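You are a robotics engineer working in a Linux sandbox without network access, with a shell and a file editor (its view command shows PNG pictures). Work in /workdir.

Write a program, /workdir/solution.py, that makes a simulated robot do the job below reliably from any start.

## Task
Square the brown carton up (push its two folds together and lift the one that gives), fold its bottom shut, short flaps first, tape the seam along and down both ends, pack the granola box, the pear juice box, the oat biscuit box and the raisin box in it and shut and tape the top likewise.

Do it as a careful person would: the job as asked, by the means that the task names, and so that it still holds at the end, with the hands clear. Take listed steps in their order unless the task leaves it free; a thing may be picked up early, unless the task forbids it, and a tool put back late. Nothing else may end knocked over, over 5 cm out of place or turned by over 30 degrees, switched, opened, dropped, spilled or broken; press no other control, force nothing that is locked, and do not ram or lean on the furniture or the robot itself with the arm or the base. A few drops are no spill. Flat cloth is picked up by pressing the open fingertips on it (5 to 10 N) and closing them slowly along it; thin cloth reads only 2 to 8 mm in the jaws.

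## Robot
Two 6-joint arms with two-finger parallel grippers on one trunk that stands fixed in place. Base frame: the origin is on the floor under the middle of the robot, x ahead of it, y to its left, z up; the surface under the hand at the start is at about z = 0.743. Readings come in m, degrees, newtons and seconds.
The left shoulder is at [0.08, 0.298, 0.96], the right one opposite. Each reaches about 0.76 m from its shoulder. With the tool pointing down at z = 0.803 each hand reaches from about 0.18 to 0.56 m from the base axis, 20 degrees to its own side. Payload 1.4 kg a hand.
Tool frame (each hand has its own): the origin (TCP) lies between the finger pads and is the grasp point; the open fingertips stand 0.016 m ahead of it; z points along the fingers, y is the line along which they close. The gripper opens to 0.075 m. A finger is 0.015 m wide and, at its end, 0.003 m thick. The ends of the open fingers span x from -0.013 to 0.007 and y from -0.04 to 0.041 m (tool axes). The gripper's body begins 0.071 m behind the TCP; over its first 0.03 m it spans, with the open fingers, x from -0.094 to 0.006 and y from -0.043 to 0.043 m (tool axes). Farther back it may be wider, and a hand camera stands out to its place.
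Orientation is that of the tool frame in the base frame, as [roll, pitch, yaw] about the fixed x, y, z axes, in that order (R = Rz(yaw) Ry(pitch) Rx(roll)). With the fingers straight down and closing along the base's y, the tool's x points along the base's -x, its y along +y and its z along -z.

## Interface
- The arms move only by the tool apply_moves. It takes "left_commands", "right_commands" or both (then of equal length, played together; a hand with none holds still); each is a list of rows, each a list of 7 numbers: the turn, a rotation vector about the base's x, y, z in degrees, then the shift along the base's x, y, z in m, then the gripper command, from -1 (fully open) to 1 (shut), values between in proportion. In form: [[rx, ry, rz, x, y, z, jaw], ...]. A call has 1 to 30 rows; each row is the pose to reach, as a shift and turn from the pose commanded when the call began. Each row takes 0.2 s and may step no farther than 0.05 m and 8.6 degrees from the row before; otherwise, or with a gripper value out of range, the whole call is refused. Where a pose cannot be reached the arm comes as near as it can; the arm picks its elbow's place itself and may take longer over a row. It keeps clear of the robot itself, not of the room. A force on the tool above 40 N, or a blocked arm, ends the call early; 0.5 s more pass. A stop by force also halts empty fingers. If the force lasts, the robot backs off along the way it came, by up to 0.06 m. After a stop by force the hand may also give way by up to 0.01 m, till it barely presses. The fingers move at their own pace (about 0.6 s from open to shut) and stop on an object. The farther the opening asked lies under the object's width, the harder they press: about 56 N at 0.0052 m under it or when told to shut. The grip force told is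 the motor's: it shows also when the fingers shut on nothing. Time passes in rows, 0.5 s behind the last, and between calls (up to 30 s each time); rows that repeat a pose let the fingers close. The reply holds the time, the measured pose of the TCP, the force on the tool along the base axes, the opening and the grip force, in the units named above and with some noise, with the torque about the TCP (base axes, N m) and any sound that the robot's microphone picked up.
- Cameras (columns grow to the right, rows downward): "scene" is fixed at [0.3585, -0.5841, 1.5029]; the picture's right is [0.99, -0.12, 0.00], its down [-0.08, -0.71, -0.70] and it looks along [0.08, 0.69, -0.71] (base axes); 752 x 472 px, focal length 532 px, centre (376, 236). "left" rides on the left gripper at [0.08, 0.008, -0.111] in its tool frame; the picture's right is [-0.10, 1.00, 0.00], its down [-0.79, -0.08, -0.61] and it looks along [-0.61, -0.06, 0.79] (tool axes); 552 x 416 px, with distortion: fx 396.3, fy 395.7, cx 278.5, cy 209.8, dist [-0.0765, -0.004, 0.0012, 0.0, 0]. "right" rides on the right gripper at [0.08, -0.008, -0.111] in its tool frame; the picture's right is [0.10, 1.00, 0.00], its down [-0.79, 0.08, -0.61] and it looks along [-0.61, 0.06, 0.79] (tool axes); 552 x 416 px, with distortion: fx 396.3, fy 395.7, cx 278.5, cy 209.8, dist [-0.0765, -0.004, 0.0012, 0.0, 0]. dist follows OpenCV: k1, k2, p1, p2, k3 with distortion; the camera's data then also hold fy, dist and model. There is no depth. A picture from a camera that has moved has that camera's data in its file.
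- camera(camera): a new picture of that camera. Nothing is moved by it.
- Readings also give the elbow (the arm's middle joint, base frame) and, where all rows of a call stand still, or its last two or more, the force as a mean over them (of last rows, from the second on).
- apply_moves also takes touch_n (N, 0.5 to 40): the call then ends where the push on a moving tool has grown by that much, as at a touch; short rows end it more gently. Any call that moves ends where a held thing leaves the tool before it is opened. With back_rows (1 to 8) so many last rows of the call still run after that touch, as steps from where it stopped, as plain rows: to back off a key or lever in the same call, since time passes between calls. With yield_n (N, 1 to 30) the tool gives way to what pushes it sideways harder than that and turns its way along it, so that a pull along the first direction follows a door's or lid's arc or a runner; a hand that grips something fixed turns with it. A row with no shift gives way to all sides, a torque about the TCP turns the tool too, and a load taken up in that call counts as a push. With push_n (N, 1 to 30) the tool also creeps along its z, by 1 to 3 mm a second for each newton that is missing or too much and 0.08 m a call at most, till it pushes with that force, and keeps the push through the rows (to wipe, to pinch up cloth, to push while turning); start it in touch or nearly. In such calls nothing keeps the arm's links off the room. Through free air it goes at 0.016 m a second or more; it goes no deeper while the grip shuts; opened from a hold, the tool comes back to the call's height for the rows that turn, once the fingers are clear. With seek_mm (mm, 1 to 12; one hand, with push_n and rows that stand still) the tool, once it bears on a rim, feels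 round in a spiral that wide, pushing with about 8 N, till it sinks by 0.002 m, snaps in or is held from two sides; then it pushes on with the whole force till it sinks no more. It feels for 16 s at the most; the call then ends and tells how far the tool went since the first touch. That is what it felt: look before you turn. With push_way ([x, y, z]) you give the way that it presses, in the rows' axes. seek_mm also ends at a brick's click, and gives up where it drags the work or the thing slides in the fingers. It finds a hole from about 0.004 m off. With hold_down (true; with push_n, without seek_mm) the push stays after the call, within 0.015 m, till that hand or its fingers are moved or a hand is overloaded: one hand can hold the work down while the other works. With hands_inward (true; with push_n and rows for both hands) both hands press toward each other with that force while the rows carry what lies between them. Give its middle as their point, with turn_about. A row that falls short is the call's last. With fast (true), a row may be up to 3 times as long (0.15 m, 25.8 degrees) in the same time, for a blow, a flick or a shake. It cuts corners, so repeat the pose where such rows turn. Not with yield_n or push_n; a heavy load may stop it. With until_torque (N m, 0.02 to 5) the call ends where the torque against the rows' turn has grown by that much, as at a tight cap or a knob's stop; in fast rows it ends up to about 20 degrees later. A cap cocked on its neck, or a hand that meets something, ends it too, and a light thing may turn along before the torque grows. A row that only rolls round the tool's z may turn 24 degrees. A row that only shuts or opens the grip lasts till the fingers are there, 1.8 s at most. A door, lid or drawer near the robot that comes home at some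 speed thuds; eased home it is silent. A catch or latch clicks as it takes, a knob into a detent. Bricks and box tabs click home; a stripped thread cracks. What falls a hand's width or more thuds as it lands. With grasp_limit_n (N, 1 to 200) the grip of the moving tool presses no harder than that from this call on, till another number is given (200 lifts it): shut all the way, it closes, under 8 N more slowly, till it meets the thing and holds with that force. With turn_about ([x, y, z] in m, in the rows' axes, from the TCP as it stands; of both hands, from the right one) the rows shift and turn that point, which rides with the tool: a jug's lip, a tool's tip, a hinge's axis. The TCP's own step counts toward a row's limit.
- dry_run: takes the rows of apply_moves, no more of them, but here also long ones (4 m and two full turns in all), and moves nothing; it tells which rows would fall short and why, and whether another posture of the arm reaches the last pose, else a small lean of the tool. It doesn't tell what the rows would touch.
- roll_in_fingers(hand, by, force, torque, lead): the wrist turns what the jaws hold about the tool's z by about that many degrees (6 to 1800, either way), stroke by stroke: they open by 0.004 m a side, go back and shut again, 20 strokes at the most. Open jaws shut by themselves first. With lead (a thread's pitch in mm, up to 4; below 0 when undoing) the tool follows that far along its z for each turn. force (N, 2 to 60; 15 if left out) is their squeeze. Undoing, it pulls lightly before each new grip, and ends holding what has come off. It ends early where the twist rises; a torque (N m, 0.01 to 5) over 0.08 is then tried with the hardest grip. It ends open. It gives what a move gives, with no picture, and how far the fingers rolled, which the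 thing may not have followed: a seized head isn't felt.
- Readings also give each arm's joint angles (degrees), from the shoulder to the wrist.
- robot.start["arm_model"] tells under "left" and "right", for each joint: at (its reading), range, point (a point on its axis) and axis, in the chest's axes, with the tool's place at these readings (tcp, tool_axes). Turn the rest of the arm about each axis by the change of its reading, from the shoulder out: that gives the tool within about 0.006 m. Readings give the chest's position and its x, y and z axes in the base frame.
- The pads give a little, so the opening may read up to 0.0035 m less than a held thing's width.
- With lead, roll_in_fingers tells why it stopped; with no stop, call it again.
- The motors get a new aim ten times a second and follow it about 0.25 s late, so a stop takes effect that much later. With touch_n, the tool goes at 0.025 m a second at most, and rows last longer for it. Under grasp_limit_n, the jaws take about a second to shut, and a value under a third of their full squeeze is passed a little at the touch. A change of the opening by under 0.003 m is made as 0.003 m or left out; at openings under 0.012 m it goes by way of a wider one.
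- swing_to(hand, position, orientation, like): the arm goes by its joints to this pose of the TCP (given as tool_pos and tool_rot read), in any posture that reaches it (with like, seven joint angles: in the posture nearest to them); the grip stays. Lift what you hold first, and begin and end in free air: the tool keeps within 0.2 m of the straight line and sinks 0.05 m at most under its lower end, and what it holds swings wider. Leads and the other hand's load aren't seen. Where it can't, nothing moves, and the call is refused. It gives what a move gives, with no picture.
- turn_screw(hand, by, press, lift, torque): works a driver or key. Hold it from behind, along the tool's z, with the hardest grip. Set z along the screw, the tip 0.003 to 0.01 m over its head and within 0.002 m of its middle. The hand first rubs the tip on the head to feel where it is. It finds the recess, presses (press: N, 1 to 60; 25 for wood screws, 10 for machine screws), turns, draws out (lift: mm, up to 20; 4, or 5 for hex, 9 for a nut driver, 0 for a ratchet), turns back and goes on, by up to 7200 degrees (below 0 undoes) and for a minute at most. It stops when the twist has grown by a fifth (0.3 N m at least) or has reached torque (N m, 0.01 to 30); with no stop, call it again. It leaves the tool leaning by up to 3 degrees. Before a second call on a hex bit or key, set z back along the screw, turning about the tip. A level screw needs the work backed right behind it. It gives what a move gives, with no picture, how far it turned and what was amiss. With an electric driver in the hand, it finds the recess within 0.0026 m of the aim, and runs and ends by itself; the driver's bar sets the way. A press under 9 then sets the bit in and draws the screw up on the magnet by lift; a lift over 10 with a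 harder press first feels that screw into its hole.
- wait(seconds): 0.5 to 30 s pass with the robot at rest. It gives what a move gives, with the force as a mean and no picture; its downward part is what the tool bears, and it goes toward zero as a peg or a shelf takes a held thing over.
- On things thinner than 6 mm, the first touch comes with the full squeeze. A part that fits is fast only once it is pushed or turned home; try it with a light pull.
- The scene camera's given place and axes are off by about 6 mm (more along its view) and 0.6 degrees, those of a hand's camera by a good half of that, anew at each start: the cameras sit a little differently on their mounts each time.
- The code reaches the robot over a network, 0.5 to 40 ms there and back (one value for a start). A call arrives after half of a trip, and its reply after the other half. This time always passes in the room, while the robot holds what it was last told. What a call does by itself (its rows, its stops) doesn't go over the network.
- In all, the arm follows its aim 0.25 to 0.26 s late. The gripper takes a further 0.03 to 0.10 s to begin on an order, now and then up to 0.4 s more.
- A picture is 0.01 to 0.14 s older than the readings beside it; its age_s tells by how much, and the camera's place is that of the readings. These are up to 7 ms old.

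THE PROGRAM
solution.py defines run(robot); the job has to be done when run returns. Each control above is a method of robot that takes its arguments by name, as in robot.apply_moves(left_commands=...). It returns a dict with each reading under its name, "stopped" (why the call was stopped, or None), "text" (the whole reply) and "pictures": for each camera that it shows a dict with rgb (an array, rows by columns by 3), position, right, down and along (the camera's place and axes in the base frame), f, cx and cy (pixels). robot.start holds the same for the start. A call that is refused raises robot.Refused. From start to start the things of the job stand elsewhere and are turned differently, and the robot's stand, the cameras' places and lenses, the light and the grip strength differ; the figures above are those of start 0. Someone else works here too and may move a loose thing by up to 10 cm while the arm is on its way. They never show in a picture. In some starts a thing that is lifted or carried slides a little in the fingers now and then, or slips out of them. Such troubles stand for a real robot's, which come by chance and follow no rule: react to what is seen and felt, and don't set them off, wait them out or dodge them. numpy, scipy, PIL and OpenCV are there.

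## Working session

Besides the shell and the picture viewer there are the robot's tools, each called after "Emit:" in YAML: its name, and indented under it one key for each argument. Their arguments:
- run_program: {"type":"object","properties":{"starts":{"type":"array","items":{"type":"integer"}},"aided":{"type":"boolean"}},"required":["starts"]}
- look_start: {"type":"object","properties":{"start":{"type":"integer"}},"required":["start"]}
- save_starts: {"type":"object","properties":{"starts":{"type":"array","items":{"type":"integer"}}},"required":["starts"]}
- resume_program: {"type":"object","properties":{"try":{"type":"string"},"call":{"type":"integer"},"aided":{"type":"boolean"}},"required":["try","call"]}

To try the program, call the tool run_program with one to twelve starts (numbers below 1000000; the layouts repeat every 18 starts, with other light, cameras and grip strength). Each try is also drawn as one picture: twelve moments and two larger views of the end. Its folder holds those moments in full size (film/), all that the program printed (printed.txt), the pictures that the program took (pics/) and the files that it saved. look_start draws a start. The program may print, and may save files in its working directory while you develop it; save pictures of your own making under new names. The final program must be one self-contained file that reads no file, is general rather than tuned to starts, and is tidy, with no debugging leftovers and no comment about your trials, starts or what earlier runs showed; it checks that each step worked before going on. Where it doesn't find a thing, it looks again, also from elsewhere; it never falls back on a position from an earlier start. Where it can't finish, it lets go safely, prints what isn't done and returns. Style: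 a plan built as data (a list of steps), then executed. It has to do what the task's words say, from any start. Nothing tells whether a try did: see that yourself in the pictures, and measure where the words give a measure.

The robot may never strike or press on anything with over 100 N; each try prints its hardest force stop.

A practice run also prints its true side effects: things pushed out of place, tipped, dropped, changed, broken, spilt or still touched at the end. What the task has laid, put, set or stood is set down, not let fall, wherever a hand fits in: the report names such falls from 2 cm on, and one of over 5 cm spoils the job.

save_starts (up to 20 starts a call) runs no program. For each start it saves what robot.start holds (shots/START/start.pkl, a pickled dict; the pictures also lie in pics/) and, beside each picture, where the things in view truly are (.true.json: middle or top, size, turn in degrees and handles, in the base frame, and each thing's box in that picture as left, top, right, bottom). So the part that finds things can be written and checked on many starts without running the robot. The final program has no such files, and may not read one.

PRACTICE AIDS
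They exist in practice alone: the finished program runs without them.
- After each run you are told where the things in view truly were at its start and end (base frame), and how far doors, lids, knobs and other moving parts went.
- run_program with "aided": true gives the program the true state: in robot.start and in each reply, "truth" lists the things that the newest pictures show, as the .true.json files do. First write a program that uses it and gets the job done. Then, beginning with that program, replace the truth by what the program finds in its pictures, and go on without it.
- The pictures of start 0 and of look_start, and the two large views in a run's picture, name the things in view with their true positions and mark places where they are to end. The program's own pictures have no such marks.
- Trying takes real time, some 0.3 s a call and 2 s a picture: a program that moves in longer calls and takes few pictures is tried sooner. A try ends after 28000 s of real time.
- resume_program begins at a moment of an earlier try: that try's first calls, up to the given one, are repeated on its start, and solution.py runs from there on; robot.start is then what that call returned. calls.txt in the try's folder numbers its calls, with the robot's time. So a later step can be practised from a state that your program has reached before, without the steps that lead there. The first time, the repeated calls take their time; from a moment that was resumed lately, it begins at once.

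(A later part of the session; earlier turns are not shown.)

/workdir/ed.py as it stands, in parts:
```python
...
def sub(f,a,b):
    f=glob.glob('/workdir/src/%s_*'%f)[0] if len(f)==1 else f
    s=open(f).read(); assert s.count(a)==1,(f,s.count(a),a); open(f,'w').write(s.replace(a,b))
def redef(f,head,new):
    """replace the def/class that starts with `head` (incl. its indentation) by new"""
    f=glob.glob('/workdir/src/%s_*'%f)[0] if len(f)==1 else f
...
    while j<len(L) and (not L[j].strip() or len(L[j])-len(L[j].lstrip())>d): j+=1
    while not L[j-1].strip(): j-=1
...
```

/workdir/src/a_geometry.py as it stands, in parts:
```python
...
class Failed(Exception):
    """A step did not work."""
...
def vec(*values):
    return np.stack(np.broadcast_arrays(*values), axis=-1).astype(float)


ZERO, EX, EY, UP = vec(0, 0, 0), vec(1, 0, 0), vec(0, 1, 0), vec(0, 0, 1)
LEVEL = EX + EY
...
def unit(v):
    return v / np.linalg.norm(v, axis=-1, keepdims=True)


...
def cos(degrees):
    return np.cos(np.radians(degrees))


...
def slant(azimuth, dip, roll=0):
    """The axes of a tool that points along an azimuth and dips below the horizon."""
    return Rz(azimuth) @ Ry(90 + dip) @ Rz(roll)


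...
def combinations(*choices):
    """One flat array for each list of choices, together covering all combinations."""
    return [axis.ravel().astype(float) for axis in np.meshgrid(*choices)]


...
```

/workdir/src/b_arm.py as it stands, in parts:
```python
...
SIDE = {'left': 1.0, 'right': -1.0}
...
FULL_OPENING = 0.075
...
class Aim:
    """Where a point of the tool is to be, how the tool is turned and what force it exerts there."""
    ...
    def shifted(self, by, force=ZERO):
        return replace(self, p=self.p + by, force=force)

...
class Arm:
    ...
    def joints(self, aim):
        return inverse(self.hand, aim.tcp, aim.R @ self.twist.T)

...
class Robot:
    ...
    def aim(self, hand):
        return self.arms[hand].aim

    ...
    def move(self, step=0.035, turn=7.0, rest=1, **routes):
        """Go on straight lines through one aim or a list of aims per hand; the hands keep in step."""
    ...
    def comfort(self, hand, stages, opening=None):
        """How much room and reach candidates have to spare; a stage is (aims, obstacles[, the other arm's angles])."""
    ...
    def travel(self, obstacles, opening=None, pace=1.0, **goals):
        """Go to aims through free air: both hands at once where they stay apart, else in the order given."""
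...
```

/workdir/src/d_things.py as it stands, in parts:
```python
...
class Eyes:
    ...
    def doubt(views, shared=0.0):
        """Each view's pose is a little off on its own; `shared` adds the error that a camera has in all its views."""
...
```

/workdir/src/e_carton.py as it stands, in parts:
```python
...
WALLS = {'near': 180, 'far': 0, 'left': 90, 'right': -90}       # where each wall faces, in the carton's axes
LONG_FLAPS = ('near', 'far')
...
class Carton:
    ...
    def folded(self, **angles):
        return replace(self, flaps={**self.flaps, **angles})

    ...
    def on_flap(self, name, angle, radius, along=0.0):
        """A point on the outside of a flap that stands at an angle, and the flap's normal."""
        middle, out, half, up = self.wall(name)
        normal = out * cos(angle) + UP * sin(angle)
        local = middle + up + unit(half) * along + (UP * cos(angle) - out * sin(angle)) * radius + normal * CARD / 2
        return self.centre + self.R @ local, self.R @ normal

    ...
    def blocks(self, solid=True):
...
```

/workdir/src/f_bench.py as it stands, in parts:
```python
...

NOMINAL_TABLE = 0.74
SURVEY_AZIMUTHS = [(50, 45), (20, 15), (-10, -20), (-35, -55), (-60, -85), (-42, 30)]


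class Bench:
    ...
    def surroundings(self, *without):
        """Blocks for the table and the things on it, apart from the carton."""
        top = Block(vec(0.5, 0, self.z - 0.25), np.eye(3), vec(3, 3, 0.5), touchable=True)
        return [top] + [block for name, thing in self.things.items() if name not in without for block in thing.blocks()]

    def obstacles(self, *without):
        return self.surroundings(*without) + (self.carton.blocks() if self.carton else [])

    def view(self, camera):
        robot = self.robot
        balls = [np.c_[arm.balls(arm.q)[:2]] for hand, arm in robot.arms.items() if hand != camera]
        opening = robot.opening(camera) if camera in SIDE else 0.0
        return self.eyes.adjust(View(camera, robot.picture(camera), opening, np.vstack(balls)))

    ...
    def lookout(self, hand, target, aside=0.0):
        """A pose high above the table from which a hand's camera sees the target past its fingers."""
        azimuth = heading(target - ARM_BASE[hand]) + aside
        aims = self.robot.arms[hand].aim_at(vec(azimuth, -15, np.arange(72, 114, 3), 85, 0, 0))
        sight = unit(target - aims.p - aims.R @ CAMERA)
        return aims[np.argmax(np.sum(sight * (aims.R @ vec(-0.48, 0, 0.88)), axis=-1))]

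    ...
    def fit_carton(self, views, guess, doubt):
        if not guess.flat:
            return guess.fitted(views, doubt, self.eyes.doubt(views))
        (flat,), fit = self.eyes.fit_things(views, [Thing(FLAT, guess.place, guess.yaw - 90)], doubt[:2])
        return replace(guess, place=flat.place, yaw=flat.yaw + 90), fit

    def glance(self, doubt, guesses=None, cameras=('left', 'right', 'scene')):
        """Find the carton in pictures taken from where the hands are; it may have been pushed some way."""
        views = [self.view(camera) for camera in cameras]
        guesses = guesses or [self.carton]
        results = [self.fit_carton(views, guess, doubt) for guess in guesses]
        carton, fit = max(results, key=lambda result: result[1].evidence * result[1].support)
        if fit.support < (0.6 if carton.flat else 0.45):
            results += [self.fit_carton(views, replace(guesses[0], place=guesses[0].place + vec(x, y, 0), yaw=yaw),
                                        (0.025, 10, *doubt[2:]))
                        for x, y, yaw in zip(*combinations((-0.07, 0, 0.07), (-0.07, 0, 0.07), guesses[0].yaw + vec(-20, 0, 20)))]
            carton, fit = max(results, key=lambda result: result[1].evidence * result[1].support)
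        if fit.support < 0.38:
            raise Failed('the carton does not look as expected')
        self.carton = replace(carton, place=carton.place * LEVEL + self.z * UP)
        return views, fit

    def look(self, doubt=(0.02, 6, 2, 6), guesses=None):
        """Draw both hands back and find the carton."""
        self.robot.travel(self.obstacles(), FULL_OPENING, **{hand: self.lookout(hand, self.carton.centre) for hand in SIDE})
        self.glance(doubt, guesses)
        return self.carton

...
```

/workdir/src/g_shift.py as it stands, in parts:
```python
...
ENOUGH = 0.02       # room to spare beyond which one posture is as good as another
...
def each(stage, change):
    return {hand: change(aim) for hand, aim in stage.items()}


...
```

```bash
cd /workdir && cat src/i_fold.py src/j_handle.py src/k_tape.py; echo ------; cat dev/h1.py dev/harness.py dev/fake.py mk.py ed.py out.sh show.sh sc.py
```

```text
# ---------------------------------------------------------------- folding the flaps

def astride(carton, angle, roll, force=0.0, gap=0.003):
    """Both open hands astride the near long flap, the inner finger of each on a short flap."""
    stage = {}
    for hand, side in SIDE.items():
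        spot, normal = carton.on_flap(hand, angle, 0.066 - 0.017 * np.clip(angle / 100, 0, 1), -0.033)
        stage[hand] = Aim(spot + gap * normal, Rz(carton.yaw) @ slant(-68 * side, 27, -roll * side),
                          -force * normal, vec(-0.003, side * (FULL_OPENING / 2 + 0.002), 0.014))
    return stage


def fold_short_flaps(bench):
    """Fold both short flaps in; then roll the hands, so that the near long flap comes over and keeps them down."""
    robot, carton = bench.robot, bench.carton
    start = min(0, carton.flaps['left'], carton.flaps['right'])
    robot.travel(bench.obstacles(), FULL_OPENING, **astride(carton, start, 20, gap=0.045))
    robot.move(step=0.015, rest=0, **astride(carton, start, 20, gap=0.012))
    robot.follow([astride(carton, angle, 20 + max(0, angle) / 7, 4 if angle < 20 else 5) for angle in np.linspace(start, 108, 7)],
                 step=0.01)
    peek(bench, 'scene')
    robot.follow([astride(carton, angle, roll, 7) for angle, roll in ((108, 50), (110, 70), (114, 85))], step=0.01, turn=5)
    peek(bench, 'scene', 'left', 'right')
    robot.grip(left=0.04, right=0.04)
    robot.wait(2.5)
    peek(bench, 'scene', 'left', 'right')
    robot.grip(left=FULL_OPENING, right=FULL_OPENING)
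    held = astride(carton, 95, 85)
    robot.follow([held, each(held, lambda aim: aim.shifted(-0.1 * aim.R[:, 2]))], step=0.012)
    bench.carton = carton.folded(left=86.0, right=86.0, near=40.0)
    bench.look((0.015, 5, 2, 10))


def on_long_flaps(bench, carton, stages):
    """For a list of (near angle, far angle): the left fingertips on the far flap, the right ones on the near."""
    swivel, dip, roll = combinations(range(-75, 76, 15), range(15, 66, 10), range(-90, 91, 30))
    result = [{} for _ in stages]
    for hand, name in (('left', 'far'), ('right', 'near')):
        tests = []
        for (near, far), stage in zip(stages, result):
            folded = carton.folded(near=near, far=far)
            angle, radius = folded.flaps[name], 0.068 - 0.018 * (name == 'near') * min(1, (near - far) / 30)
            spot, normal = carton.on_flap(name, angle, radius)
            other = bench.robot.arms['left'].joints(stage['left'])[0] if stage else None
            aims = Aim(spot + 0.002 * normal, slant(carton.yaw + WALLS[name] + 180 + swivel, dip + 0.15 * angle, roll),
                       -normal * 0.375 / radius)
            tests.append((aims, bench.surroundings() + folded.blocks(), other))
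        spare = bench.robot.comfort(hand, tests[::3], 0.0)
        best = np.argmax(np.minimum(spare, ENOUGH) - (np.abs(swivel) + np.abs(dip - 35)) / 30000)
        for stage, (aims, *_) in zip(result, tests):
            stage[hand] = aims[best]
        print(hand, spare[best], swivel[best], dip[best], roll[best])
    return result


def fold_long_flaps(bench):
    """Push both long flaps down against each other and crease them."""
    robot, carton = bench.robot, bench.carton
    near, far = carton.flaps['near'], carton.flaps['far']
    angles = [(max(a, near, min(60, near + a - far)), a) for a in far + (90 - far) * vec(0, .04, .11, .22, .35, .5, .66, .83, .97, 1)]
    stages = on_long_flaps(bench, carton, angles)
    robot.travel(bench.obstacles(), 0.0, **each(stages[0], lambda aim: aim.shifted(-0.035 * unit(aim.force))))
    robot.move(step=0.015, rest=0, **each(stages[0], lambda aim: aim.shifted(-0.008 * unit(aim.force))))
    for stage in stages[1:-1]:
        robot.move(step=0.008, **stage)
        robot.stiffen(*SIDE)
        peek(bench, 'scene')
    for arm in robot.arms.values():
        arm.trim /= 2
    robot.move(rest=14, **each(stages[-1], lambda aim: replace(aim, force=-10 * UP)))
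    peek(bench, 'scene', 'left', 'right')
    robot.relax(*SIDE)
    robot.follow([{hand: replace(stages[-1][hand], p=carton.on_flap(name, angle, 0.068)[0], force=ZERO)
                   for hand, name in (('left', 'far'), ('right', 'near'))} for angle in range(90, 10, -15)])
    bench.carton = carton.folded(near=52.0, far=52.0, left=88.0, right=88.0)
    bench.look((0.015, 5, 2, 8))


# ---------------------------------------------------------------- picking things up and putting them down

@dataclass
class Grasp:
    """The tool's pose in the frame of the thing that it holds."""
    p: np.ndarray
    R: np.ndarray

    def on(self, place, yaw):
        return Aim(place + turned(Rz(yaw), self.p), Rz(yaw) @ self.R, point=ZERO)

    def in_tool(self, point):
        return (point - self.p) @ self.R


def jaws_for(name):
    """How wide the jaws read on a thing, how far they open for it and how hard they may press."""
    if name == GUN:
        return HANDLE_SIZE[1], 0.06, 200
    return SIZE[name][1] - 0.003, FULL_OPENING, 12


def load_of(name, grasp):
    """A held thing's weight, its centre of mass and the balls that cover it, in the tool frame."""
    if name == GUN:
        balls = [(ROLL, 0.06, 0.015), (ROLLER + vec(-0.016, 0.01, 0), 0.034, 0.04),
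                 (HANDLE - 0.04 * EX, 0.025, 0.02), (HANDLE + 0.01 * EX, 0.025, 0.02)]
        weight, middle = 3.5, vec(0.02, 0, ROLL[2])
    else:
        length, width, height = SIZE[name]
        balls = [(vec(x * (length - height), y * (width - height), height) / 2, height / 2 + 0.002, 0.025)
                 for x in (-1, 0, 1) for y in (-1, 1)]
        weight, middle = 0.8, height / 2 * UP
    return weight, grasp.in_tool(middle), [(*grasp.in_tool(centre), radius, leeway) for centre, radius, leeway in balls]


def pick_up(bench, hand, name, grasp):
    """Look at a thing closely, take it with a grasp and lift it off the table."""
    robot, thing = bench.robot, bench.things[name]
    width, opening, squeeze = jaws_for(name)
    aim = grasp.on(thing.place, thing.yaw)
    robot.travel(bench.obstacles(), opening, **{hand: hover_over(bench, hand, aim)})
    seen = bench.find(name, hand)
    if norm(seen.place - thing.place) > 0.03 or abs(seen.yaw - thing.yaw) > 15:
        raise Failed(f'the {name} has been moved')
    aim = grasp.on(seen.place, seen.yaw)
    robot.move(**{hand: aim.shifted(0.045 * UP - 0.01 * aim.R[:, 2])})
    robot.settle(hand)
    robot.move(step=0.012, **{hand: aim})
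    robot.grip(squeeze, **{hand: 0.0})
    if abs(robot.opening(hand) - width) > 0.005:
        raise Failed(f'the {name} does not sit in the jaws')
    robot.arms[hand].carry(*load_of(name, grasp))
    robot.move(step=0.02, **{hand: aim.shifted(0.055 * UP - 0.01 * aim.R[:, 2])})


def hover_over(bench, hand, aim):
    """A pose near a grasp from which the hand's camera sees what is to be grasped."""
    rise, back, lean = combinations((0.07, 0.1, 0.13), (0, 0.03, 0.06, 0.09), range(-30, 31, 10))
    aims = Aim(aim.p + rise[:, None] * UP + back[:, None] * unit(aim.R[:, 0] * LEVEL), aim.R @ Ry(lean), point=ZERO)
    sight = unit(aim.p - aims.p - aims.R @ CAMERA)
    off_centre = norm(sight - aims.R @ vec(-0.5, 0, 0.866))
    spare = bench.robot.comfort(hand, [(aims, bench.obstacles())], FULL_OPENING)
    return aims[np.argmax(np.minimum(spare, ENOUGH) - 0.03 * off_centre - 0.1 * np.abs(rise - 0.1))]


def put_down(bench, hand, grasp, goal):
    """Set the held thing down as `goal` and let it go."""
    robot, aim = bench.robot, grasp.on(goal.place, goal.yaw)
    above = aim.shifted(0.055 * UP - 0.01 * aim.R[:, 2])
    robot.travel(bench.obstacles(goal.name), pace=0.7, **{hand: above})
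    robot.settle(hand)
    robot.move(step=0.008, rest=2, **{hand: aim.shifted(-0.002 * UP)})
    robot.arms[hand].carry()
    bench.things[goal.name] = goal
    robot.grip(**{hand: jaws_for(goal.name)[1]})
    robot.move(**{hand: above})


# ---------------------------------------------------------------- taping

FETCHING = Grasp(vec(-0.08, HANDLE[1], 0.025), Ry(170))             # easy on the gun as it is found
TAPING = Grasp(vec(-0.06, HANDLE[1], 0.025), Ry(170) @ Rz(180))     # the only one with which the roller gets round
HANGING = np.array([[0, 0, -1], [0, -1, 0], [-1, 0, 0]])            # the gun's axes over a seam that runs along y
TAPE_DOWN = 0.06                                                    # how far the roller goes down each end


def roller_at(carton, along, down, bearing, lean, force=0.0, gap=0.0):
    """The aim for the roller on the seam; it lies off the carton by `bearing` from straight up."""
    normal = carton.R @ vec(0, sin(bearing), cos(bearing))
    spot = carton.at(0, along * (LENGTH + CARD) / 2, (HEIGHT + CARD) / 2 - down) + (ROLLER_RADIUS + gap) * normal
    return Aim(spot, carton.R @ Rx(lean) @ HANGING @ TAPING.R, -force * normal, TAPING.in_tool(ROLLER))


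# The roller's way as (along, down, bearing, lean, force): up one end and onto the seam; then on and down the other.
FIRST_HALF = [(-1, TAPE_DOWN, -90, 40, 5.5), (-1, 0.03, -90, 40, 5.5), (-1, 0.004, -90, 40, 5.5), (-1, 0, -60, 30, 6),
              (-1, 0, -30, 20, 6), (-0.95, 0, 0, 10, 7), (-0.7, 0, 0, 0, 7), (-0.4, 0, 0, 0, 7), (-0.1, 0, 0, 0, 7)]
SECOND_HALF = [(0.2, 0, 0, 0, 7), (0.5, 0, 0, 0, 7), (0.75, 0, 0, -5, 7), (0.97, 0, 0, -20, 7), (1, 0, 30, -35, 6.5),
               (1, 0, 60, -48, 6), (1, 0.002, 90, -52, 5.5), (1, 0.03, 90, -52, 5.5), (1, TAPE_DOWN, 90, -52, 5.5)]


class Roller:
    """Runs the roller along the carton: it gives way across the surface and keeps to its line along it."""

    def __init__(self, bench):
        self.bench, self.felt, self.trim = bench, ZERO, ZERO

    def run(self, marks):
        robot = self.bench.robot
        for mark in marks:
            aim = roller_at(self.bench.carton, *mark)
            robot.move(step=0.007, turn=5, right=aim.shifted(self.felt + self.trim, aim.force))
            normal, miss = unit(aim.force), robot.place('right') - aim.p - self.felt
            if mark[2] % 90 == 0:
                self.felt = self.felt + 0.6 * np.clip(miss @ normal, -0.01, 0.01) * normal
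            self.trim = self.trim - 0.6 * miss
            self.trim = np.clip(self.trim - (self.trim @ normal) * normal, -0.025, 0.025)
            roller_report(self, mark, miss)


def fetch_gun(bench):
    """Lay the gun where the right hand can take it for taping."""
    pick_up(bench, 'right', GUN, FETCHING)
    put_down(bench, 'right', FETCHING, bench.stations['gun'])


def tape_seam(bench):
    robot, carton = bench.robot, bench.carton
    pick_up(bench, 'right', GUN, TAPING)
    robot.travel(bench.obstacles(GUN), pace=0.8, right=roller_at(carton, *FIRST_HALF[0][:4], gap=0.04))
    robot.settle('right')
    mark(bench, 'gun')
    hold_and_tape(bench)


def hold_and_tape(bench):
    robot, carton = bench.robot, bench.carton
    both = Aim(carton.at(0, 0.085, HEIGHT / 2 + CARD), slant(carton.yaw - 90, 55))
    robot.travel(bench.obstacles(GUN), FULL_OPENING, left=both.shifted(0.08 * UP))
    robot.move(step=0.01, left=[both.shifted(0.025 * UP, -10 * UP), both.shifted(ZERO, -18 * UP)])
    bench.carton = carton = carton.folded(**dict.fromkeys(WALLS, 90.0))
    peek(bench, 'left', 'scene')
    roller = Roller(bench)
    roller.run(FIRST_HALF[:1] + FIRST_HALF)
    edge = Aim(carton.at(0.07, 0.05, HEIGHT / 2 + CARD), slant(carton.yaw - 150, 25, -70))
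    robot.move(left=both.shifted(0.04 * UP))
    robot.travel(bench.obstacles(GUN), 0.0, left=edge.shifted(0.035 * UP))
    robot.move(step=0.01, left=[edge.shifted(0.004 * UP), edge.shifted(ZERO, -15 * UP)])
    roller.run(SECOND_HALF)
    robot.move(step=0.012, right=roller_at(carton, *SECOND_HALF[-1][:4], gap=0.035))
    robot.move(left=edge.shifted(0.04 * UP))
    robot.travel(bench.obstacles(GUN), FULL_OPENING, left=bench.lookout('left', carton.centre, 45))
    put_down(bench, 'right', TAPING, bench.things[GUN])
    bench.look()
------
def canon(B):
    B.survey(); print(errs_of(B)); report(B); print({h:to_rotvec(a.twist).round(1) for h,a in B.robot.arms.items()}); stations(B)
def stations(B):
    at=lambda x,y,yaw=0: Carton(vec(x,y,B.z),yaw)
    B.stations=dict(squaring=at(.45,-.2),folding=at(.42,-.06),taping=at(.45,-.15,45),gun=Thing(GUN,vec(.42,-.45,B.z),55))
def main(B,done):
    stations(B)
    if done=='gun': hold_and_tape(B); done='tape'; mark(B,done)
    steps(B,done,[('survey',canon),('square',square_up),('stand',stand_up),('shorts',fold_short_flaps),('turn',lambda B:shift_carton(B,B.stations['taping'])),('longs',fold_long_flaps),('fetch',fetch_gun),('tape',tape_seam)])

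# ---- experiment harness
import pickle as _pk, io as _io, contextlib as _cl, traceback as _tb, time as _time, zlib as _zl
np.set_printoptions(precision=3, suppress=True, linewidth=170)
def freeze(x):
    if isinstance(x,dict): return {k:freeze(v) for k,v in x.items() if k not in ('api','pictures') and not callable(v)}
    if isinstance(x,(list,tuple)): return type(x)(freeze(v) for v in x)
    if type(x).__name__ in ('Bench','Robot','Arm','Aim','Eyes','Thing','Carton','Block','View','Fit','Grasp'): return {'__c':type(x).__name__,**freeze({k:v for k,v in vars(x).items() if k not in ('tones','free')})}
    return x
def thaw(x):
    if isinstance(x,(list,tuple)): return type(x)(thaw(v) for v in x)
    if not isinstance(x,dict): return x
    d={k:thaw(v) for k,v in x.items() if k!='__c'}
    if '__c' not in x: return d
    o=object.__new__(globals()[x['__c']]); vars(o).update(d); return o
class Spy:
    """logs calls, keeps truth"""
    def __init__(s,api):
        s.api=api; s.Refused=api.Refused; s.start=api.start; s.T={}; s.fresh={}; s.now={}; s.log=[]; s.bot=None; s.verbose=False; s.pics=[]; s.looks=[]; s.fake=type(api).__name__=='Fake'
        if 'left_tool_pos' not in s.start: s.start=api.wait(seconds=0.5)
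        s.note(s.start); s.t=s.start['time_s']
    def note(s,r):
        s.fresh={x['name']:x for x in r.get('truth') or []}; s.T.update(s.fresh)
    def camera(s,**k):
        r=s.api.camera(**k); s.note(r); s.now.update(s.fresh); s.pics.append([k['camera'],s.t,dict(s.fresh)]); return r
    def __getattr__(s,n):
        def f(**k):
            r=getattr(s.api,n)(**k); s.t=r.get('time_s',s.t); s.now={}
            ex=[l for l in r['text'].split('\n') if not l.startswith(('left_','right_','chest','time_s','left joints','right joints','stops so far'))]
            if ex: print('   !! %.1f'%s.t,n,ex)
            if n=='apply_moves' and s.verbose and not s.fake:
                for h in SIDE:
                    if h+'_commands' in k:
                        a=s.bot.arms[h]; R=Rotation.from_euler('xyz',r[h+'_tool_rot'],degrees=True).as_matrix(); p=vec(*r[h+'_tool_pos']); q=inverse(h,p,R)[0]; p=p+R@a.twist@a.aim.point
                        print('  t=%.1f'%s.t,h[0],p,'err',((p-a.aim.p)*1000).round(),'F',np.round(r[h+'_wrist_force']),'op',r[h+'_opening'])
            return r
        return f
def mark(B,name):
    a=B.robot.api; a.log.append((name,a.t,_pk.dumps((freeze(B),a.T)))); print('== mark',name,a.t,'cpu %.0f'%(_time.process_time()-_T0))
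def truth_of(T,c):
    """true centre (xy), yaw, skew near the believed carton c"""
    g=lambda n:T.get('brown carton'+n); P=lambda n:vec(*g(n)['centre']); o={}
    for a,b in (('',' back wall'),(' left wall',' right wall')):
        if g(a) and g(b): o['p']=(P(a)+P(b))/2
    for n in (' left wall',' right wall'):
        if g(n) and 'now' in g(n): o['wall']=g(n)['now']
    if g(' back wall') and 'wall' not in o: o['wall']=180-g(' back wall')['now']
    for n in (' front top flap',' back top flap',' front bottom flap',' back bottom flap'):
        if g(n) and 'axis' in g(n): o['yaw']=c.yaw+wrap(heading(vec(*g(n)['axis']))-90-c.yaw,180)
    if 'p' not in o and 'yaw' in o:
        for n in (' left wall',' right wall'):
            if g(n): d=direction(o['yaw']+90); o['p']=P(n)-d*np.sign((P(n)-c.centre)@d)*0.12
    return o
def flaps_of(T): return ' '.join('%s=%g'%(''.join(w[0] for w in n.split()[2:4]),round(t['now'])) for n,t in sorted(T.items()) if 'now' in t and abs(t['now'])>1.5 and 'flap' in n)
def report(B,fit=None):
    a=B.robot.api; c=B.carton; o=truth_of(a.now,c)
    print('   %s#%d t=%.0f'%('see' if fit else 'peek',len(a.pics),a.t),c.place[:2],'yaw %.0f skew %.0f'%(c.yaw,c.skew),' '.join('%s%.0f'%(k[0],v) for k,v in c.flaps.items()),'sup %.2f/%d'%(fit.support,fit.evidence) if fit else '',
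          '| err',((c.centre-o['p'])*1000).round() if 'p' in o else '?','%.0f'%(c.yaw-o['yaw']) if 'yaw' in o else '?','wall',o.get('wall'),flaps_of(a.now))
def peek(B,*cams):
    if B.robot.api.fake: return
    for c in cams or ('scene',): B.view(c)
    report(B)
_view=Bench.view
def _v(B,camera):
    v=_view(B,camera); a=B.robot.api; a.pics[-1].append(dict(op=B.robot.opening(camera) if camera in SIDE else 0,balls=v.balls,white=B.eyes.white[camera].copy(),error=B.eyes.error[camera].copy(),carton=freeze(B.carton),things=freeze(B.things))); return v
Bench.view=_v
_glance=Bench.glance
def _g(B,*a,**k):
    api=B.robot.api
    if api.fake: return [],Fit(0,np.zeros((3,6)),1,100)
    api.looks.append((len(api.pics),freeze((B.carton,a,k)))); fit=None
    try: views,fit=_glance(B,*a,**k)
    finally: report(B,fit)
    return views,fit
Bench.glance=_g
def errs_of(B):
    T=B.robot.api.T; o=[]
    for n,t in B.things.items():
        x=T.get({GUN:'red tape gun'}.get(n,n))
        if x: o.append('%s %.0f,%.0f,%.0f'%(n[:4],*(t.place-vec(*x['centre']))[:2]*1000,wrap(t.yaw-x['yaw'],180 if 'box' in n else 360)))
    return ' | '.join(o)+''.join(' | z %.0f'%((B.z-x['foot_top_z'][0])*1000) for n,x in T.items() if 'pear' in n)
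def run(api):
    global _T0; _T0=_time.process_time()
    spy=Spy(api); B=Bench(spy); f=_io.StringIO(); done=None
    if 'STATE' in globals():
        done,blob=STATE; S,T=_pk.loads(_zl.decompress(blob)); spy.T={**T,**spy.T}; old=thaw(S)
        for h in SIDE: vars(B.robot.arms[h]).update(vars(old.robot.arms[h]))
        del old.robot; vars(B).update(vars(old))
    spy.bot=B.robot
    if spy.fake: api.prepare(B)
    with _cl.redirect_stdout(f):
        try: main(B,done)
        except Exception: print(''.join([l[:170]+'\n' for l in _tb.format_exc().splitlines() if l.strip(' ~^')][-7:]))
        mark(B,'end')
    if spy.fake: print(f.getvalue()[-1500:] if 'Error' in f.getvalue() or 'Failed' in f.getvalue() else 'kinematics ok, cpu %.0f'%(_time.process_time()-_T0)); return
    open('out.txt','w').write(f.getvalue()); _pk.dump(spy.log,open('log.pkl','wb')); _pk.dump((spy.pics,spy.looks),open('pics.pkl','wb'))
def steps(B,done,L):
    names=[n for n,_ in L]
    for n,f in L[names.index(done)+1 if done in names else 0:]:
        f(B); mark(B,n)
        if n==globals().get('UNTIL'): break

def roller_report(r,m,miss):
    B=r.bench; a=B.robot.api
    if a.fake: return
    if m[2]%90==0: B.view('left'); B.view('scene')
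    R=B.carton.R; o=truth_of(a.now,B.carton); mm=lambda v:(v@R*1000).round().astype(int); g=a.now.get('red tape gun'); p,Rr=B.robot.reading('right')
    print('   roll',m[:4],'miss',mm(miss),'felt',mm(r.felt),'trim',mm(r.trim),'carton moved',mm(o['p']-B.carton.centre) if 'p' in o else '','%.0f'%(o.get('yaw',np.nan)-B.carton.yaw),
          'gun',mm(vec(*g['centre'])-p-Rr@B.robot.arms['right'].twist@TAPING.in_tool(vec(0,0,.029))) if g else '',flaps_of(a.now))
class Fake:
    Refused=KeyError
    def __init__(s,n,L=None):
        s.n=n; s.L=L; s.d=pickle.load(open(f'shots/{n if n<108 else n%18}/start.pkl','rb')); s.d['text']='time_s'
        if L: s.d=dict(pickle.loads(L[2])[0]['robot']['reply'],pictures=s.d['pictures'],text='time_s')
        s.start=dict(s.d)
    def prepare(s,B):
        s.B=B
        def survey():
            th,tab,_=pickle.load(open('dev/maps.pkl','rb'))[s.n]; B.table=S.Block(**tab); B.things={k:S.Thing(k,*v) for k,v in th.items()}
            f=B.things.pop(S.FLAT); B.z=f.place[2]; B.carton=S.Carton(f.place,S.wrap(f.yaw+90)); B.gun_home=B.things[S.GUN]; B.look()
        B.survey=survey
        B.find=lambda name,*a,**k: B.things[name]
    def apply_moves(s,**k):
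        for h in S.SIDE:
            if h+'_commands' in k:
                a=s.B.robot.arms[h]; p,R=S.forward(h,a.q); s.d[h+'_tool_pos']=p; s.d[h+'_tool_rot']=S.Rotation.from_matrix(R).as_euler('xyz',degrees=True)
                w=[0.0217 if n==S.GUN else S.SIZE[n][1]-0.003 for n,t in s.B.things.items() if t.blocks()[0].distance(p)<0.005]
                s.d[h+'_opening']=a.opening or (s.d[h+'_opening'] if a.weight else w[0] if w else 0.0027); n=len(k[h+'_commands'])
        s.d['time_s']=round(s.d['time_s']+0.2*n+0.5,1)
        return dict(s.d)
    def camera(s,**k): return dict(s.d)
    wait=swing_to=camera
import sys,pickle,glob,json,zlib,os,numpy as np
# [UNTIL=mark] mk.py exp START | mk.py exp runNo[_startN] markName  -> solution.py (experiment) + offline reach check; prints the call to resume from
s=''.join(open(f).read() for f in sorted(glob.glob('src/[a-y]_*.py')))+open('dev/harness.py').read()+''.join(open('dev/%s.py'%e).read() for e in sys.argv[1].split(','))
L=None
if len(sys.argv)>3:
    d=glob.glob('runs/%s*'%sys.argv[2])[0]; n=int(d.split('start')[1])
    L=[x for x in pickle.load(open(d+'/log.pkl','rb')) if x[0]==sys.argv[3]][-1]
    c=[l.split() for l in open(d+'/calls.txt') if l[0].isdigit()]
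    print(d,[x[0] for x in c if abs(float(x[1])-L[1])<0.11 and x[3]!='camera'])
    s+='\nSTATE=%r\n'%((os.environ.get('AS',L[0]),zlib.compress(L[2])),)
else: n=int(sys.argv[2])
if os.environ.get('UNTIL'): s+='\nUNTIL=%r\n'%os.environ['UNTIL']
open('solution.py','w').write(s)
if os.environ.get('NOFAKE'): sys.exit()
import solution as S
exec(open('dev/fake.py').read())
S.run(Fake(n,L))
import glob
def sub(f,a,b):
    f=glob.glob('/workdir/src/%s_*'%f)[0] if len(f)==1 else f
    s=open(f).read(); assert s.count(a)==1,(f,s.count(a),a); open(f,'w').write(s.replace(a,b))
def redef(f,head,new):
    """replace the def/class that starts with `head` (incl. its indentation) by new"""
    f=glob.glob('/workdir/src/%s_*'%f)[0] if len(f)==1 else f
    L=open(f).read().split('\n'); I=[i for i,l in enumerate(L) if l.startswith(head)]; assert len(I)==1,(f,head,I); i=I[0]; d=len(head)-len(head.lstrip()); j=i+1
    while j<len(L) and (not L[j].strip() or len(L[j])-len(L[j].lstrip())>d): j+=1
    while not L[j-1].strip(): j-=1
    open(f,'w').write('\n'.join(L[:i]+new.strip('\n').split('\n')+L[j:]))
#!/bin/bash
# out.sh : out.txt of all starts of the latest run
n=$(ls runs | tail -1 | cut -c1-3); for d in runs/${1:-$n}*; do echo "#### $d"; cut -c1-${W:-220} $d/out.txt | grep -v "${X:-^$}" | tail -${N:-80}; done
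#!/bin/bash
# show.sh [cols scale] : latest run's out.txt + montage of its pictures
d=$(ls -d runs/* | tail -1); echo $d; cut -c1-${W:-260} $d/out.txt
python3 mont.py v/a.png ${1:-4} ${2:-0.65} $(ls $d/pics/*png | grep -v /000 | tail -${N:-12})
import sys,glob
from PIL import Image,ImageDraw
# sc.py cam cols scale l t r b [slice] : crops of the latest run's pictures
d=sorted(glob.glob('runs/*'))[-1]; F=sorted(glob.glob(d+'/pics/*_%s.png'%sys.argv[1])); c=int(sys.argv[2]); s=float(sys.argv[3]); B=list(map(int,sys.argv[4:8]))
if len(sys.argv)>8: F=eval('F[%s]'%sys.argv[8])
w,h=int((B[2]-B[0])*s),int((B[3]-B[1])*s); M=Image.new('RGB',(w*c,h*-(-len(F)//c)))
for i,f in enumerate(F):
    im=Image.open(f).convert('RGB').crop(B).resize((w,h),Image.LANCZOS); ImageDraw.Draw(im).text((2,2),f.split('/')[-1][:3],fill='yellow'); M.paste(im,(i%c*w,i//c*h))
M.save('v/a.png')
```

```bash
cd /workdir && W=200 N=45 ./out.sh 049 | head -60; cat dev/f3.py | head -60; ls runs/049_start14 runs/049_start14/pics | head -80
```

```text
#### runs/049_start14
   peek#14 t=150 [ 0.449 -0.148] yaw 43 skew 0 n25 f0 l82 r86  | err [-5. -4.  1.] -1 wall 90.3 bb=10 fb=26 ft=-2 lb=84 rb=85
   peek#15 t=151 [ 0.449 -0.148] yaw 43 skew 0 n25 f0 l82 r86  | err [-8. -5.  1.] -1 wall 90.3 bb=12 fb=27 ft=-2 lb=84 rb=85
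   peek#16 t=152 [ 0.449 -0.148] yaw 43 skew 0 n25 f0 l82 r86  | err [-16.  -7.   1.] -2 wall 90.3 bb=22 bt=2 fb=29 ft=-4 lb=84 rb=86
   peek#17 t=154 [ 0.449 -0.148] yaw 43 skew 0 n25 f0 l82 r86  | err [-16.  -7.   1.] -2 wall 90.1 bb=43 bt=2 fb=48 ft=-4 lb=87 rb=87
   peek#18 t=155 [ 0.449 -0.148] yaw 43 skew 0 n25 f0 l82 r86  | err [-18. -11.   1.] -3 wall 90.0 bb=54 bt=3 fb=51 ft=-6 lb=88 rb=88
   peek#19 t=156 [ 0.449 -0.148] yaw 43 skew 0 n25 f0 l82 r86  | err [-21. -16.   1.] -3 wall 90.1 bb=75 bt=6 fb=51 ft=-6 lb=89 rb=89
   peek#20 t=158 [ 0.449 -0.148] yaw 43 skew 0 n25 f0 l82 r86  | err [-41. -42.   1.] -4 wall 89.9 bb=57 bt=4 fb=30 ft=-3 lb=88 rb=88
   peek#21 t=159 [ 0.449 -0.148] yaw 43 skew 0 n25 f0 l82 r86  | err [-49. -46.   1.] -4 wall 89.9 bb=60 bt=5 fb=28 ft=-2 lb=88 rb=88
   peek#24 t=162 [ 0.449 -0.148] yaw 43 skew 0 n25 f0 l82 r86  | err [-49. -45.   1.] -4 wall 89.9 bb=60 bt=4 fb=28 ft=-2 lb=88 rb=88
   see#27 t=168 [ 0.492 -0.093] yaw 52 skew -0 n29 f61 l84 r88 sup 0.57/140 | err [-1. -3.  1.] -0 wall 89.6 bb=33 fb=27 lb=85 rb=86
== mark longs 168.3 cpu 2
   find tape gun 0.79 gran -2,-4,-0 | pear -1,-3,-0 | oat  -2,-8,-2 | rais -1,-6,-3 | tape 0,-3,-0 | leaf -10,-6,0 | z 2
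== mark fetch 188.7 cpu 2
   find tape gun 0.84 gran -2,-4,-0 | pear -1,-3,-0 | oat  -2,-8,-2 | rais -1,-6,-3 | tape -4,2,0 | leaf -10,-6,0 | z 2
== mark gun 208.1 cpu 2
   peek#33 t=213 [ 0.492 -0.093] yaw 52 skew -0 n90 f90 l90 r90  | err [ 2. -4.  1.] -0 wall 89.9 bb=19 fb=19 ft=2 lb=82 rb=82
   roll (-1, 0.06, -90, 40) miss [-4  8 -7] felt [0 5 0] trim [2 0 4] carton moved [ 2  4 -1] 0 gun [ 0 -6 -2] bb=19 fb=19 ft=2 lb=82 rb=82
   roll (-1, 0.06, -90, 40) miss [-3  3 -7] felt [0 6 0] trim [4 0 8] carton moved [ 2  4 -1] 0 gun [-1 -6 -2] bb=19 fb=19 ft=2 lb=82 rb=82
   roll (-1, 0.03, -90, 40) miss [0 2 1] felt [0 8 0] trim [4 0 8] carton moved [ 2  4 -1] 0 gun [-1 -6 -3] bb=19 fb=19 ft=2 lb=82 rb=82
   roll (-1, 0.004, -90, 40) miss [ 2  0 -8] felt [0 8 0] trim [ 3  0 13] carton moved [ 2  4 -1] 0 gun [-1 -6 -3] bb=19 fb=19 ft=2 lb=82 rb=82
   roll (-1, 0, -60, 30) miss [-1 32  7] felt [0 8 0] trim [ 4 -1 -2] carton moved  nan gun  
   roll (-1, 0, -30, 20) miss [-4 43 -9] felt [0 8 0] trim [  6 -19 -11] carton moved  nan gun  
   roll (-0.95, 0, 0, 10) miss [ -6  26 -26] felt [ 0  8 -6] trim [  5 -28   0] carton moved [ 2  4 -1] 0 gun [ 1  3 -1] bb=19 fb=19 ft=2 lb=82 rb=118
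   roll (-0.7, 0, 0, 0) miss [-17  20 -40] felt [  0   8 -12] trim [  5 -27   0] carton moved [ 1  4 -1] 0 gun [ 1  4 -4] bb=19 fb=19 ft=2 lb=82 rb=125
   roll (-0.4, 0, 0, 0) miss [-19  12 -43] felt [  0   8 -18] trim [  9 -25   0] carton moved [ 1  4 -1] 0 gun [ 0  2 -4] bb=19 fb=19 ft=2 lb=82 rb=120
   roll (-0.1, 0, 0, 0) miss [-21   6 -47] felt [  0   8 -24] trim [ 15 -20   0] carton moved [ 1  4 -1] 0 gun [-1  1 -5] bb=19 fb=19 ft=2 lb=82 rb=109
   roll (0.2, 0, 0, 0) miss [ -8 -11 -44] felt [  0   8 -30] trim [ 20 -13   0] carton moved [55  7 -1] -18 gun [ 1  0 -7] bb=90 fb=13 lb=90 rb=109
   roll (0.5, 0, 0, 0) miss [ -1 -14 -43] felt [  0   8 -36] trim [20 -5  0] carton moved [52 11 -1] -20 gun [ 1 -2 -7] bb=90 fb=11 lb=90 rb=103
   roll (0.75, 0, 0, -5) miss [ -6 -33 -39] felt [  0   8 -42] trim [22 13  0] carton moved [44 20 -1] -25 gun [ 0 -4 -9] bb=90 fb=6 lb=90 rb=101
   roll (0.97, 0, 0, -20) miss [-19 -53 -24] felt [  0   8 -48] trim [10 27  0] carton moved [36 35  3] -26 gun [-1 -9 -9] bb=90 fb=-7 ft=5 lb=90 rb=91
   roll (1, 0, 30, -35) miss [-32 -36 -10] felt [  0   8 -48] trim [ 14  23 -20] carton moved  nan gun  
   roll (1, 0, 60, -48) miss [-25 -52   6] felt [  0   8 -48] trim [ 19  16 -25] carton moved  nan gun  
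   roll (1, 0.002, 90, -52) miss [-19 -55  18] felt [  0   2 -48] trim [ 31   0 -25] carton moved [22 70  0] -41 gun [ 4 -9 -6] bb=90 fb=-32 ft=2 lb=90 rb=90
   roll (1, 0.03, 90, -52) miss [  5 -63  41] felt [  0  -4 -48] trim [ 28   0 -25] carton moved [36 57 -3] -41 gun [ 5 -6 -5] bb=90 fb=-33 ft=-10 lb=92 rb=90
   roll (1, 0.06, 90, -52) miss [ 19 -58  66] felt [  0 -10 -48] trim [ 16   0 -25] carton moved [39 54 -4] -41 gun [ 3 -7 -3] bb=90 fb=-35 ft=-13 lb=95 rb=90
   !! 268.9 apply_moves ['heard: thud']
   peek#66 t=288 [ 0.492 -0.093] yaw 52 skew -0 n90 f90 l90 r90  | err [  -3. -259.    1.] -4 wall 91.4 bb=36 fb=-14 lb=88 rb=84
  File "solution.py", line 1086, in look
    self.glance(doubt, guesses)
  File "solution.py", line 1593, in _g
    try: views,fit=_glance(B,*a,**k)
  File "solution.py", line 1079, in glance
    raise Failed('the carton does not look as expected')
<run_path>.Failed: the carton does not look as expected
== mark end 287.7 cpu 5
def seq(L): return {h:[x[h] for x in L] for h in L[0]}
C3=vec(0.418,-0.069,0.918)
def long(a,r=0.068,out=0.004,F=0):
    o={}
    for h,s,R in (('left',1,slant(-72,28+a*0.2,0)),('right',-1,slant(60,40+a*0.1,0))):
        n=s*EX*cos(a)+UP*sin(a); u=UP*cos(a)-s*EX*sin(a)
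        o[h]=Aim(C3+s*EX*0.087+u*r+n*out,R,-n*F)
    return o
ROLLER=vec(0.141,-0.05,0); TG=Ry(170)@Rz(180); PG=vec(-0.06,-0.0185,-0.004)
def gunR(m_az,phi):
    m=Rz(m_az)@EX; x=-cos(phi)*UP+sin(phi)*m; y=-sin(phi)*UP-cos(phi)*m
    return np.stack([x,y,np.cross(x,y)],1)
def gun_aim(p,m_az,phi,F=ZERO): return Aim(p,gunR(m_az,phi)@TG,F,TG.T@(ROLLER-PG))
def hold_gun(b,T,P):
    a=b.arms['right']; a.weight=4.0; a.weight_at=T.T@(vec(0.02,0,0)-P)
    a.load_balls=np.array([[*(T.T@(vec(x,y,0)-P)),r] for x,y,r in ((.032,.0075,.06),(.125,-.04,.04),(-.13,-.0185,.025),(-.08,-.0185,.025))])
def drop_gun(b):
    a=b.arms['right']; a.weight=0; a.load_balls=np.zeros((0,4))
OBS=[TABLE,LEAF,Block(vec(0.415,-0.071,0.856),np.eye(3),vec(0.18,0.26,0.25))]
def stiffen(b,*hands,gain=0.6):
    for h in hands:
        arm=b.arms[h]; arm.trim=np.clip(arm.trim+gain*(arm.q-inverse(h,*b.pose(h))[0]),-vec(2,2,2,6,6,3),vec(2,2,2,6,6,3))
def main(b):
    obs=[TABLE,LEAF,Block(vec(0.415,-0.071,0.866),np.eye(3),vec(0.18,0.26,0.272))]
    b.move(**{h:b.aim(h).shifted(UP*0.08+EY*SIDE[h]*0.03) for h in SIDE})
    for h in SIDE: b.travel(h,replace(long(0,out=0.03)[h].shifted(UP*0.05),R=slant(-60*SIDE[h],22 if h=="left" else 45,0)),obs,0)
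    b.move(**long(0,out=0.03),step=0.02,rest=0)
    b.move(**long(0,out=0.012),step=0.02,rest=0); angles(b)
    b.api.verbose=True
    for a in (3,10,20,32,45,60,75,88):
        b.move(**long(a,F=5.5),step=0.008); angles(b,'left','scene'); stiffen(b,'left','right')
    for arm in b.arms.values(): arm.trim*=0.5
    b.move(**long(90,F=10),rest=12); angles(b,'left','right','scene'); mark(b,'held')
    b.api.verbose=False
    for arm in b.arms.values(): arm.trim*=0
    b.move(**seq([long(a) for a in range(90,10,-15)])); angles(b,'left','right','scene')
    b.move(**{h:b.aim(h).shifted(UP*0.04+EY*SIDE[h]*0.04) for h in SIDE}); mark(b,'folded')
    c=vec(0.617,-0.509,ZT+0.029); G=Rz(-29); PN=PG-EX*0.02; TN=Ry(170)
    b.travel('right',Aim(c+G@PN+UP*0.09,G@Ry(160),point=ZERO),OBS,0.06); b.picture('right'); t=b.api.T.get('red tape gun'); print(t)
    if 'red tape gun' in b.api.fresh: c=vec(*t['centre'][:2],ZT+0.029); G=Rz(t['yaw'])
    g=Aim(c+G@PN,G@TN,point=ZERO)
    b.move(right=[g.shifted(UP*0.04),g],step=0.015); b.grip(right=0); print(b.opening('right')); hold_gun(b,TN,PN)
    G=Rz(55); e=Aim(vec(0.39,-0.51,g.p[2]),G@TN,point=ZERO)
    b.move(right=[g.shifted(UP*0.025),e.shifted(UP*0.025)],step=0.025); b.move(right=e,step=0.008); drop_gun(b); b.grip(right=0.06)
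    b.move(right=e.shifted(UP*0.08)); b.picture('right'); t=b.api.T.get('red tape gun'); print(t); c=e.p-G@PN
    if 'red tape gun' in b.api.fresh: c=vec(*t['centre'][:2],ZT+0.029); G=Rz(t['yaw'])
    g=Aim(c+G@PG,G@TG,point=ZERO)
    b.travel('right',g.shifted(UP*0.08),OBS+[Block(c,G,vec(.31,.13,.06))]); b.picture('right')
    b.move(right=g,step=0.015); b.grip(right=0); print(b.opening('right')); hold_gun(b,TG,PG); b.picture('right')
    b.move(right=g.shifted(UP*0.08),step=0.02)
    b.travel('right',gun_aim(C3+vec(0,-0.2,0.05),90,0),OBS); angles(b,'right','scene'); print(b.api.T['red tape gun'])
    l=Aim(C3+vec(0,0.085,0.002),slant(-90,55,0))
    b.travel('left',l.shifted(UP*0.08),OBS,0.075); b.move(left=[l.shifted(UP*0.025,-UP*10),l.shifted(ZERO,-UP*18)],step=0.01); angles(b,'left','right','scene')
runs/049_start14:
calls.txt
film
film.png
log.pkl
out.txt
pics
pics.pkl
printed.txt
solution.py

runs/049_start14/pics:
078_scene.json
078_scene.png
080_scene.json
080_scene.png
081_left.json
081_left.png
082_right.json
082_right.png
085_scene.json
085_scene.png
086_left.json
086_left.png
087_right.json
087_right.png
092_left.json
092_left.png
093_right.json
093_right.png
094_scene.json
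094_scene.png
103_left.json
103_left.png
104_right.json
104_right.png
105_scene.json
105_scene.png
109_scene.json
109_scene.png
111_scene.json
111_scene.png
113_scene.json
113_scene.png
115_scene.json
115_scene.png
117_scene.json
117_scene.png
119_scene.json
119_scene.png
121_scene.json
121_scene.png
123_scene.json
123_scene.png
125_scene.json
125_scene.png
126_left.json
126_left.png
127_right.json
127_right.png
130_left.json
130_left.png
131_right.json
131_right.png
132_scene.json
132_scene.png
134_right.json
134_right.png
135_scene.json
135_scene.png
149_right.json
149_right.png
150_scene.json
150_scene.png
161_left.json
161_left.png
162_scene.json
162_scene.png
164_left.json
164_left.png
```

View /workdir/start0/pics/000_scene.png

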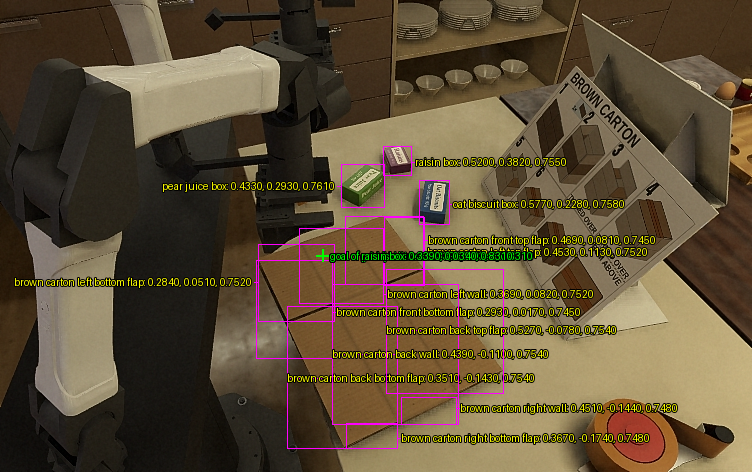

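```bash
cd /workdir && cat > /tmp/e.py <<'EOF'
from ed import *
redef('i','def on_long_flaps','''
def on_long_flaps(bench, carton):
    """Stages of folding both long flaps down: the left fingertips on the far one, the right ones on the near."""
    swivel, dip, roll = combinations(range(-75, 76, 15), range(15, 66, 10), range(-90, 91, 30))
    strain, fold = vec(0, 0.45, 1, 1, 1, 1, 1, 1, 1), vec(0, 0, 0, 0.13, 0.3, 0.48, 0.66, 0.84, 1)
    stages = [{} for _ in fold]
    for hand, name in (('left', 'far'), ('right', 'near')):
        rest = carton.flaps[name]
        spring = np.clip(0.8 * rest, 10, 80 - rest)
        tests = []
        for angle, load, radius, stage in zip(rest + spring * strain + (90 - rest - spring) * fold, strain,
                                              0.07 - 0.012 * fold, stages):
            spot, normal = carton.on_flap(name, angle, radius)
            # Dragging toward the crease presses the carton on the table, so that it does not slide.
            push = -normal + 0.35 * cos(angle) * unit(carton.on_flap(name, angle, 0)[0] - spot)
            aims = Aim(spot + 0.002 * normal, slant(carton.yaw + WALLS[name] + 180 + swivel, dip + 0.15 * angle, roll),
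                       push * (0.01 + load) * CREASE_TORQUE / radius)
            other = bench.robot.arms['left'].joints(stage['left'])[0] if stage else None
            tests.append((aims, bench.surroundings() + carton.folded(near=angle, far=angle).blocks(), other))
        spare = bench.robot.comfort(hand, tests[::2], 0.0)
        best = np.argmax(np.minimum(spare, ENOUGH) - (np.abs(swivel) + np.abs(dip - 35)) / 30000)
        for stage, (aims, *_) in zip(stages, tests):
            stage[hand] = aims[best]
        print(hand, spare[best], swivel[best], dip[best], roll[best])
    return stages
''')
sub('i','''    near, far = carton.flaps['near'], carton.flaps['far']
    angles = [(max(a, near, min(60, near + a - far)), a) for a in far + (90 - far) * vec(0, .04, .11, .22, .35, .5, .66, .83, .97, 1)]
    stages = on_long_flaps(bench, carton, angles)
''','''    stages = on_long_flaps(bench, carton)
''')
sub('i','''def astride(''','''CREASE_TORQUE = 0.38      # what it takes to fold a long flap


def astride(''')
sub('i','''    robot.move(step=0.015, rest=0, **each(stages[0], lambda aim: aim.shifted(-0.008 * unit(aim.force))))
    for stage in stages[1:-1]:''','''    robot.move(step=0.015, rest=0, **each(stages[0], lambda aim: aim.shifted(-0.006 * unit(aim.force))))
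    for stage in stages[1:]:''')
sub('i','''    bench.carton = carton.folded(near=52.0, far=52.0, left=88.0, right=88.0)
    bench.look((0.015, 5, 2, 8))''','''    bench.carton = carton.folded(near=50.0, far=50.0, left=88.0, right=88.0)
    bench.look((0.015, 5, 2, 8), flaps=LONG_FLAPS)''')
sub('i','''    bench.carton = carton.folded(left=86.0, right=86.0, near=40.0)
    bench.look((0.015, 5, 2, 10))''','''    bench.carton = carton.folded(left=86.0, right=86.0, near=28.0)
    bench.look((0.015, 5, 2, 10), flaps=WALLS)''')
redef('f','    def glance','''
    def glance(self, doubt, guesses=None, flaps=()):
        """Find the carton in pictures taken from where the hands are; the flaps named may stand at any angle."""
        def best(*attempts):
            results.extend(self.fit_carton(views, *attempt) for attempt in attempts)
            return max(results, key=lambda result: result[1].evidence * result[1].support)

        views, results = [self.view(camera) for camera in CAMERAS], []
        guesses = guesses or [self.carton]
        carton, fit = best(*((guess, doubt) for guess in guesses))
        if fit.support < (0.6 if carton.flat else 0.45):
            carton, fit = best(*((replace(guesses[0], place=guesses[0].place + vec(x, y, 0), yaw=guesses[0].yaw + turn),
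                                  (0.025, 10, *doubt[2:]))
                                 for x, y, turn in itertools.product((-0.07, 0, 0.07), (-0.07, 0, 0.07), (-20, 0, 20))))
        for name in flaps:
            carton, fit = best(*((carton.folded(**{name: angle}), (0.004, 1, 1, 5)) for angle in np.arange(-15.0, 91, 15)))
        if fit.support < 0.38:
            raise Failed('the carton does not look as expected')
        self.carton = replace(carton, place=carton.place * LEVEL + self.z * UP)
        return views, fit
''')
redef('f','    def look(','''
    def look(self, doubt=(0.02, 6, 2, 6), guesses=None, flaps=()):
        """Draw both hands back and find the carton."""
        self.robot.travel(self.obstacles(), FULL_OPENING, **{hand: self.lookout(hand, self.carton.centre) for hand in SIDE})
        return self.glance(doubt, guesses, flaps)
''')
sub('f','NOMINAL_TABLE = 0.74\n',"NOMINAL_TABLE = 0.74\nCAMERAS = ('left', 'right', 'scene')\n")
EOF
python3 /tmp/e.py 2>&1 | tail -3; cp /tmp/e.py e_tmp.py; python3 e_tmp.py; UNTIL=longs python3 mk.py h1 049_start14 turn
```

```text
runs/049_start14 ['80']
kinematics ok, cpu 0Traceback (most recent call last):
  File "/workdir/e_tmp.py", line 28, in <module>
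    sub('i','''    near, far = carton.flaps['near'], carton.flaps['far']
    ~~~^^^^^^^^^^^^^^^^^^^^^^^^^^^^^^^^^^^^^^^^^^^^^^^^^^^^^^^^^^^^^^^^^
        angles = [(max(a, near, min(60, near + a - far)), a) for a in far + (90 - far) * vec(0, .04, .11, .22, .35, .5, .66, .83, .97, 1)]
        ^^^^^^^^^^^^^^^^^^^^^^^^^^^^^^^^^^^^^^^^^^^^^^^^^^^^^^^^^^^^^^^^^^^^^^^^^^^^^^^^^^^^^^^^^^^^^^^^^^^^^^^^^^^^^^^^^^^^^^^^^^^^^^^^^^
        stages = on_long_flaps(bench, carton, angles)
        ^^^^^^^^^^^^^^^^^^^^^^^^^^^^^^^^^^^^^^^^^^^^^
    ''','''    stages = on_long_flaps(bench, carton)
    ^^^^^^^^^^^^^^^^^^^^^^^^^^^^^^^^^^^^^^^^^^^^^^^^
    ''')
    ^^^^
  File "/workdir/ed.py", line 4, in sub
    s=open(f).read(); assert s.count(a)==1,(f,s.count(a),a); open(f,'w').write(s.replace(a,b))
                             ^^^^^^^^^^^^^
AssertionError: ('/workdir/src/i_fold.py', 0, "    near, far = carton.flaps['near'], carton.flaps['far']\n    angles = [(max(a, near, min(60, near + a - far)), a) for a in far + (90 - far) * vec(0, .04, .11, .22, .35, .5, .66, .83, .97, 1)]\n    stages = on_long_flaps(bench, carton, angles)\n")
```

```bash
cd /workdir && rm e_tmp.py; grep -c CREASE_TORQUE src/i_fold.py; grep -n "CAMERAS" src/f_bench.py
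```

```text
2
6:CAMERAS = ('left', 'right', 'scene')
78:        views, results = [self.view(camera) for camera in CAMERAS], []
```

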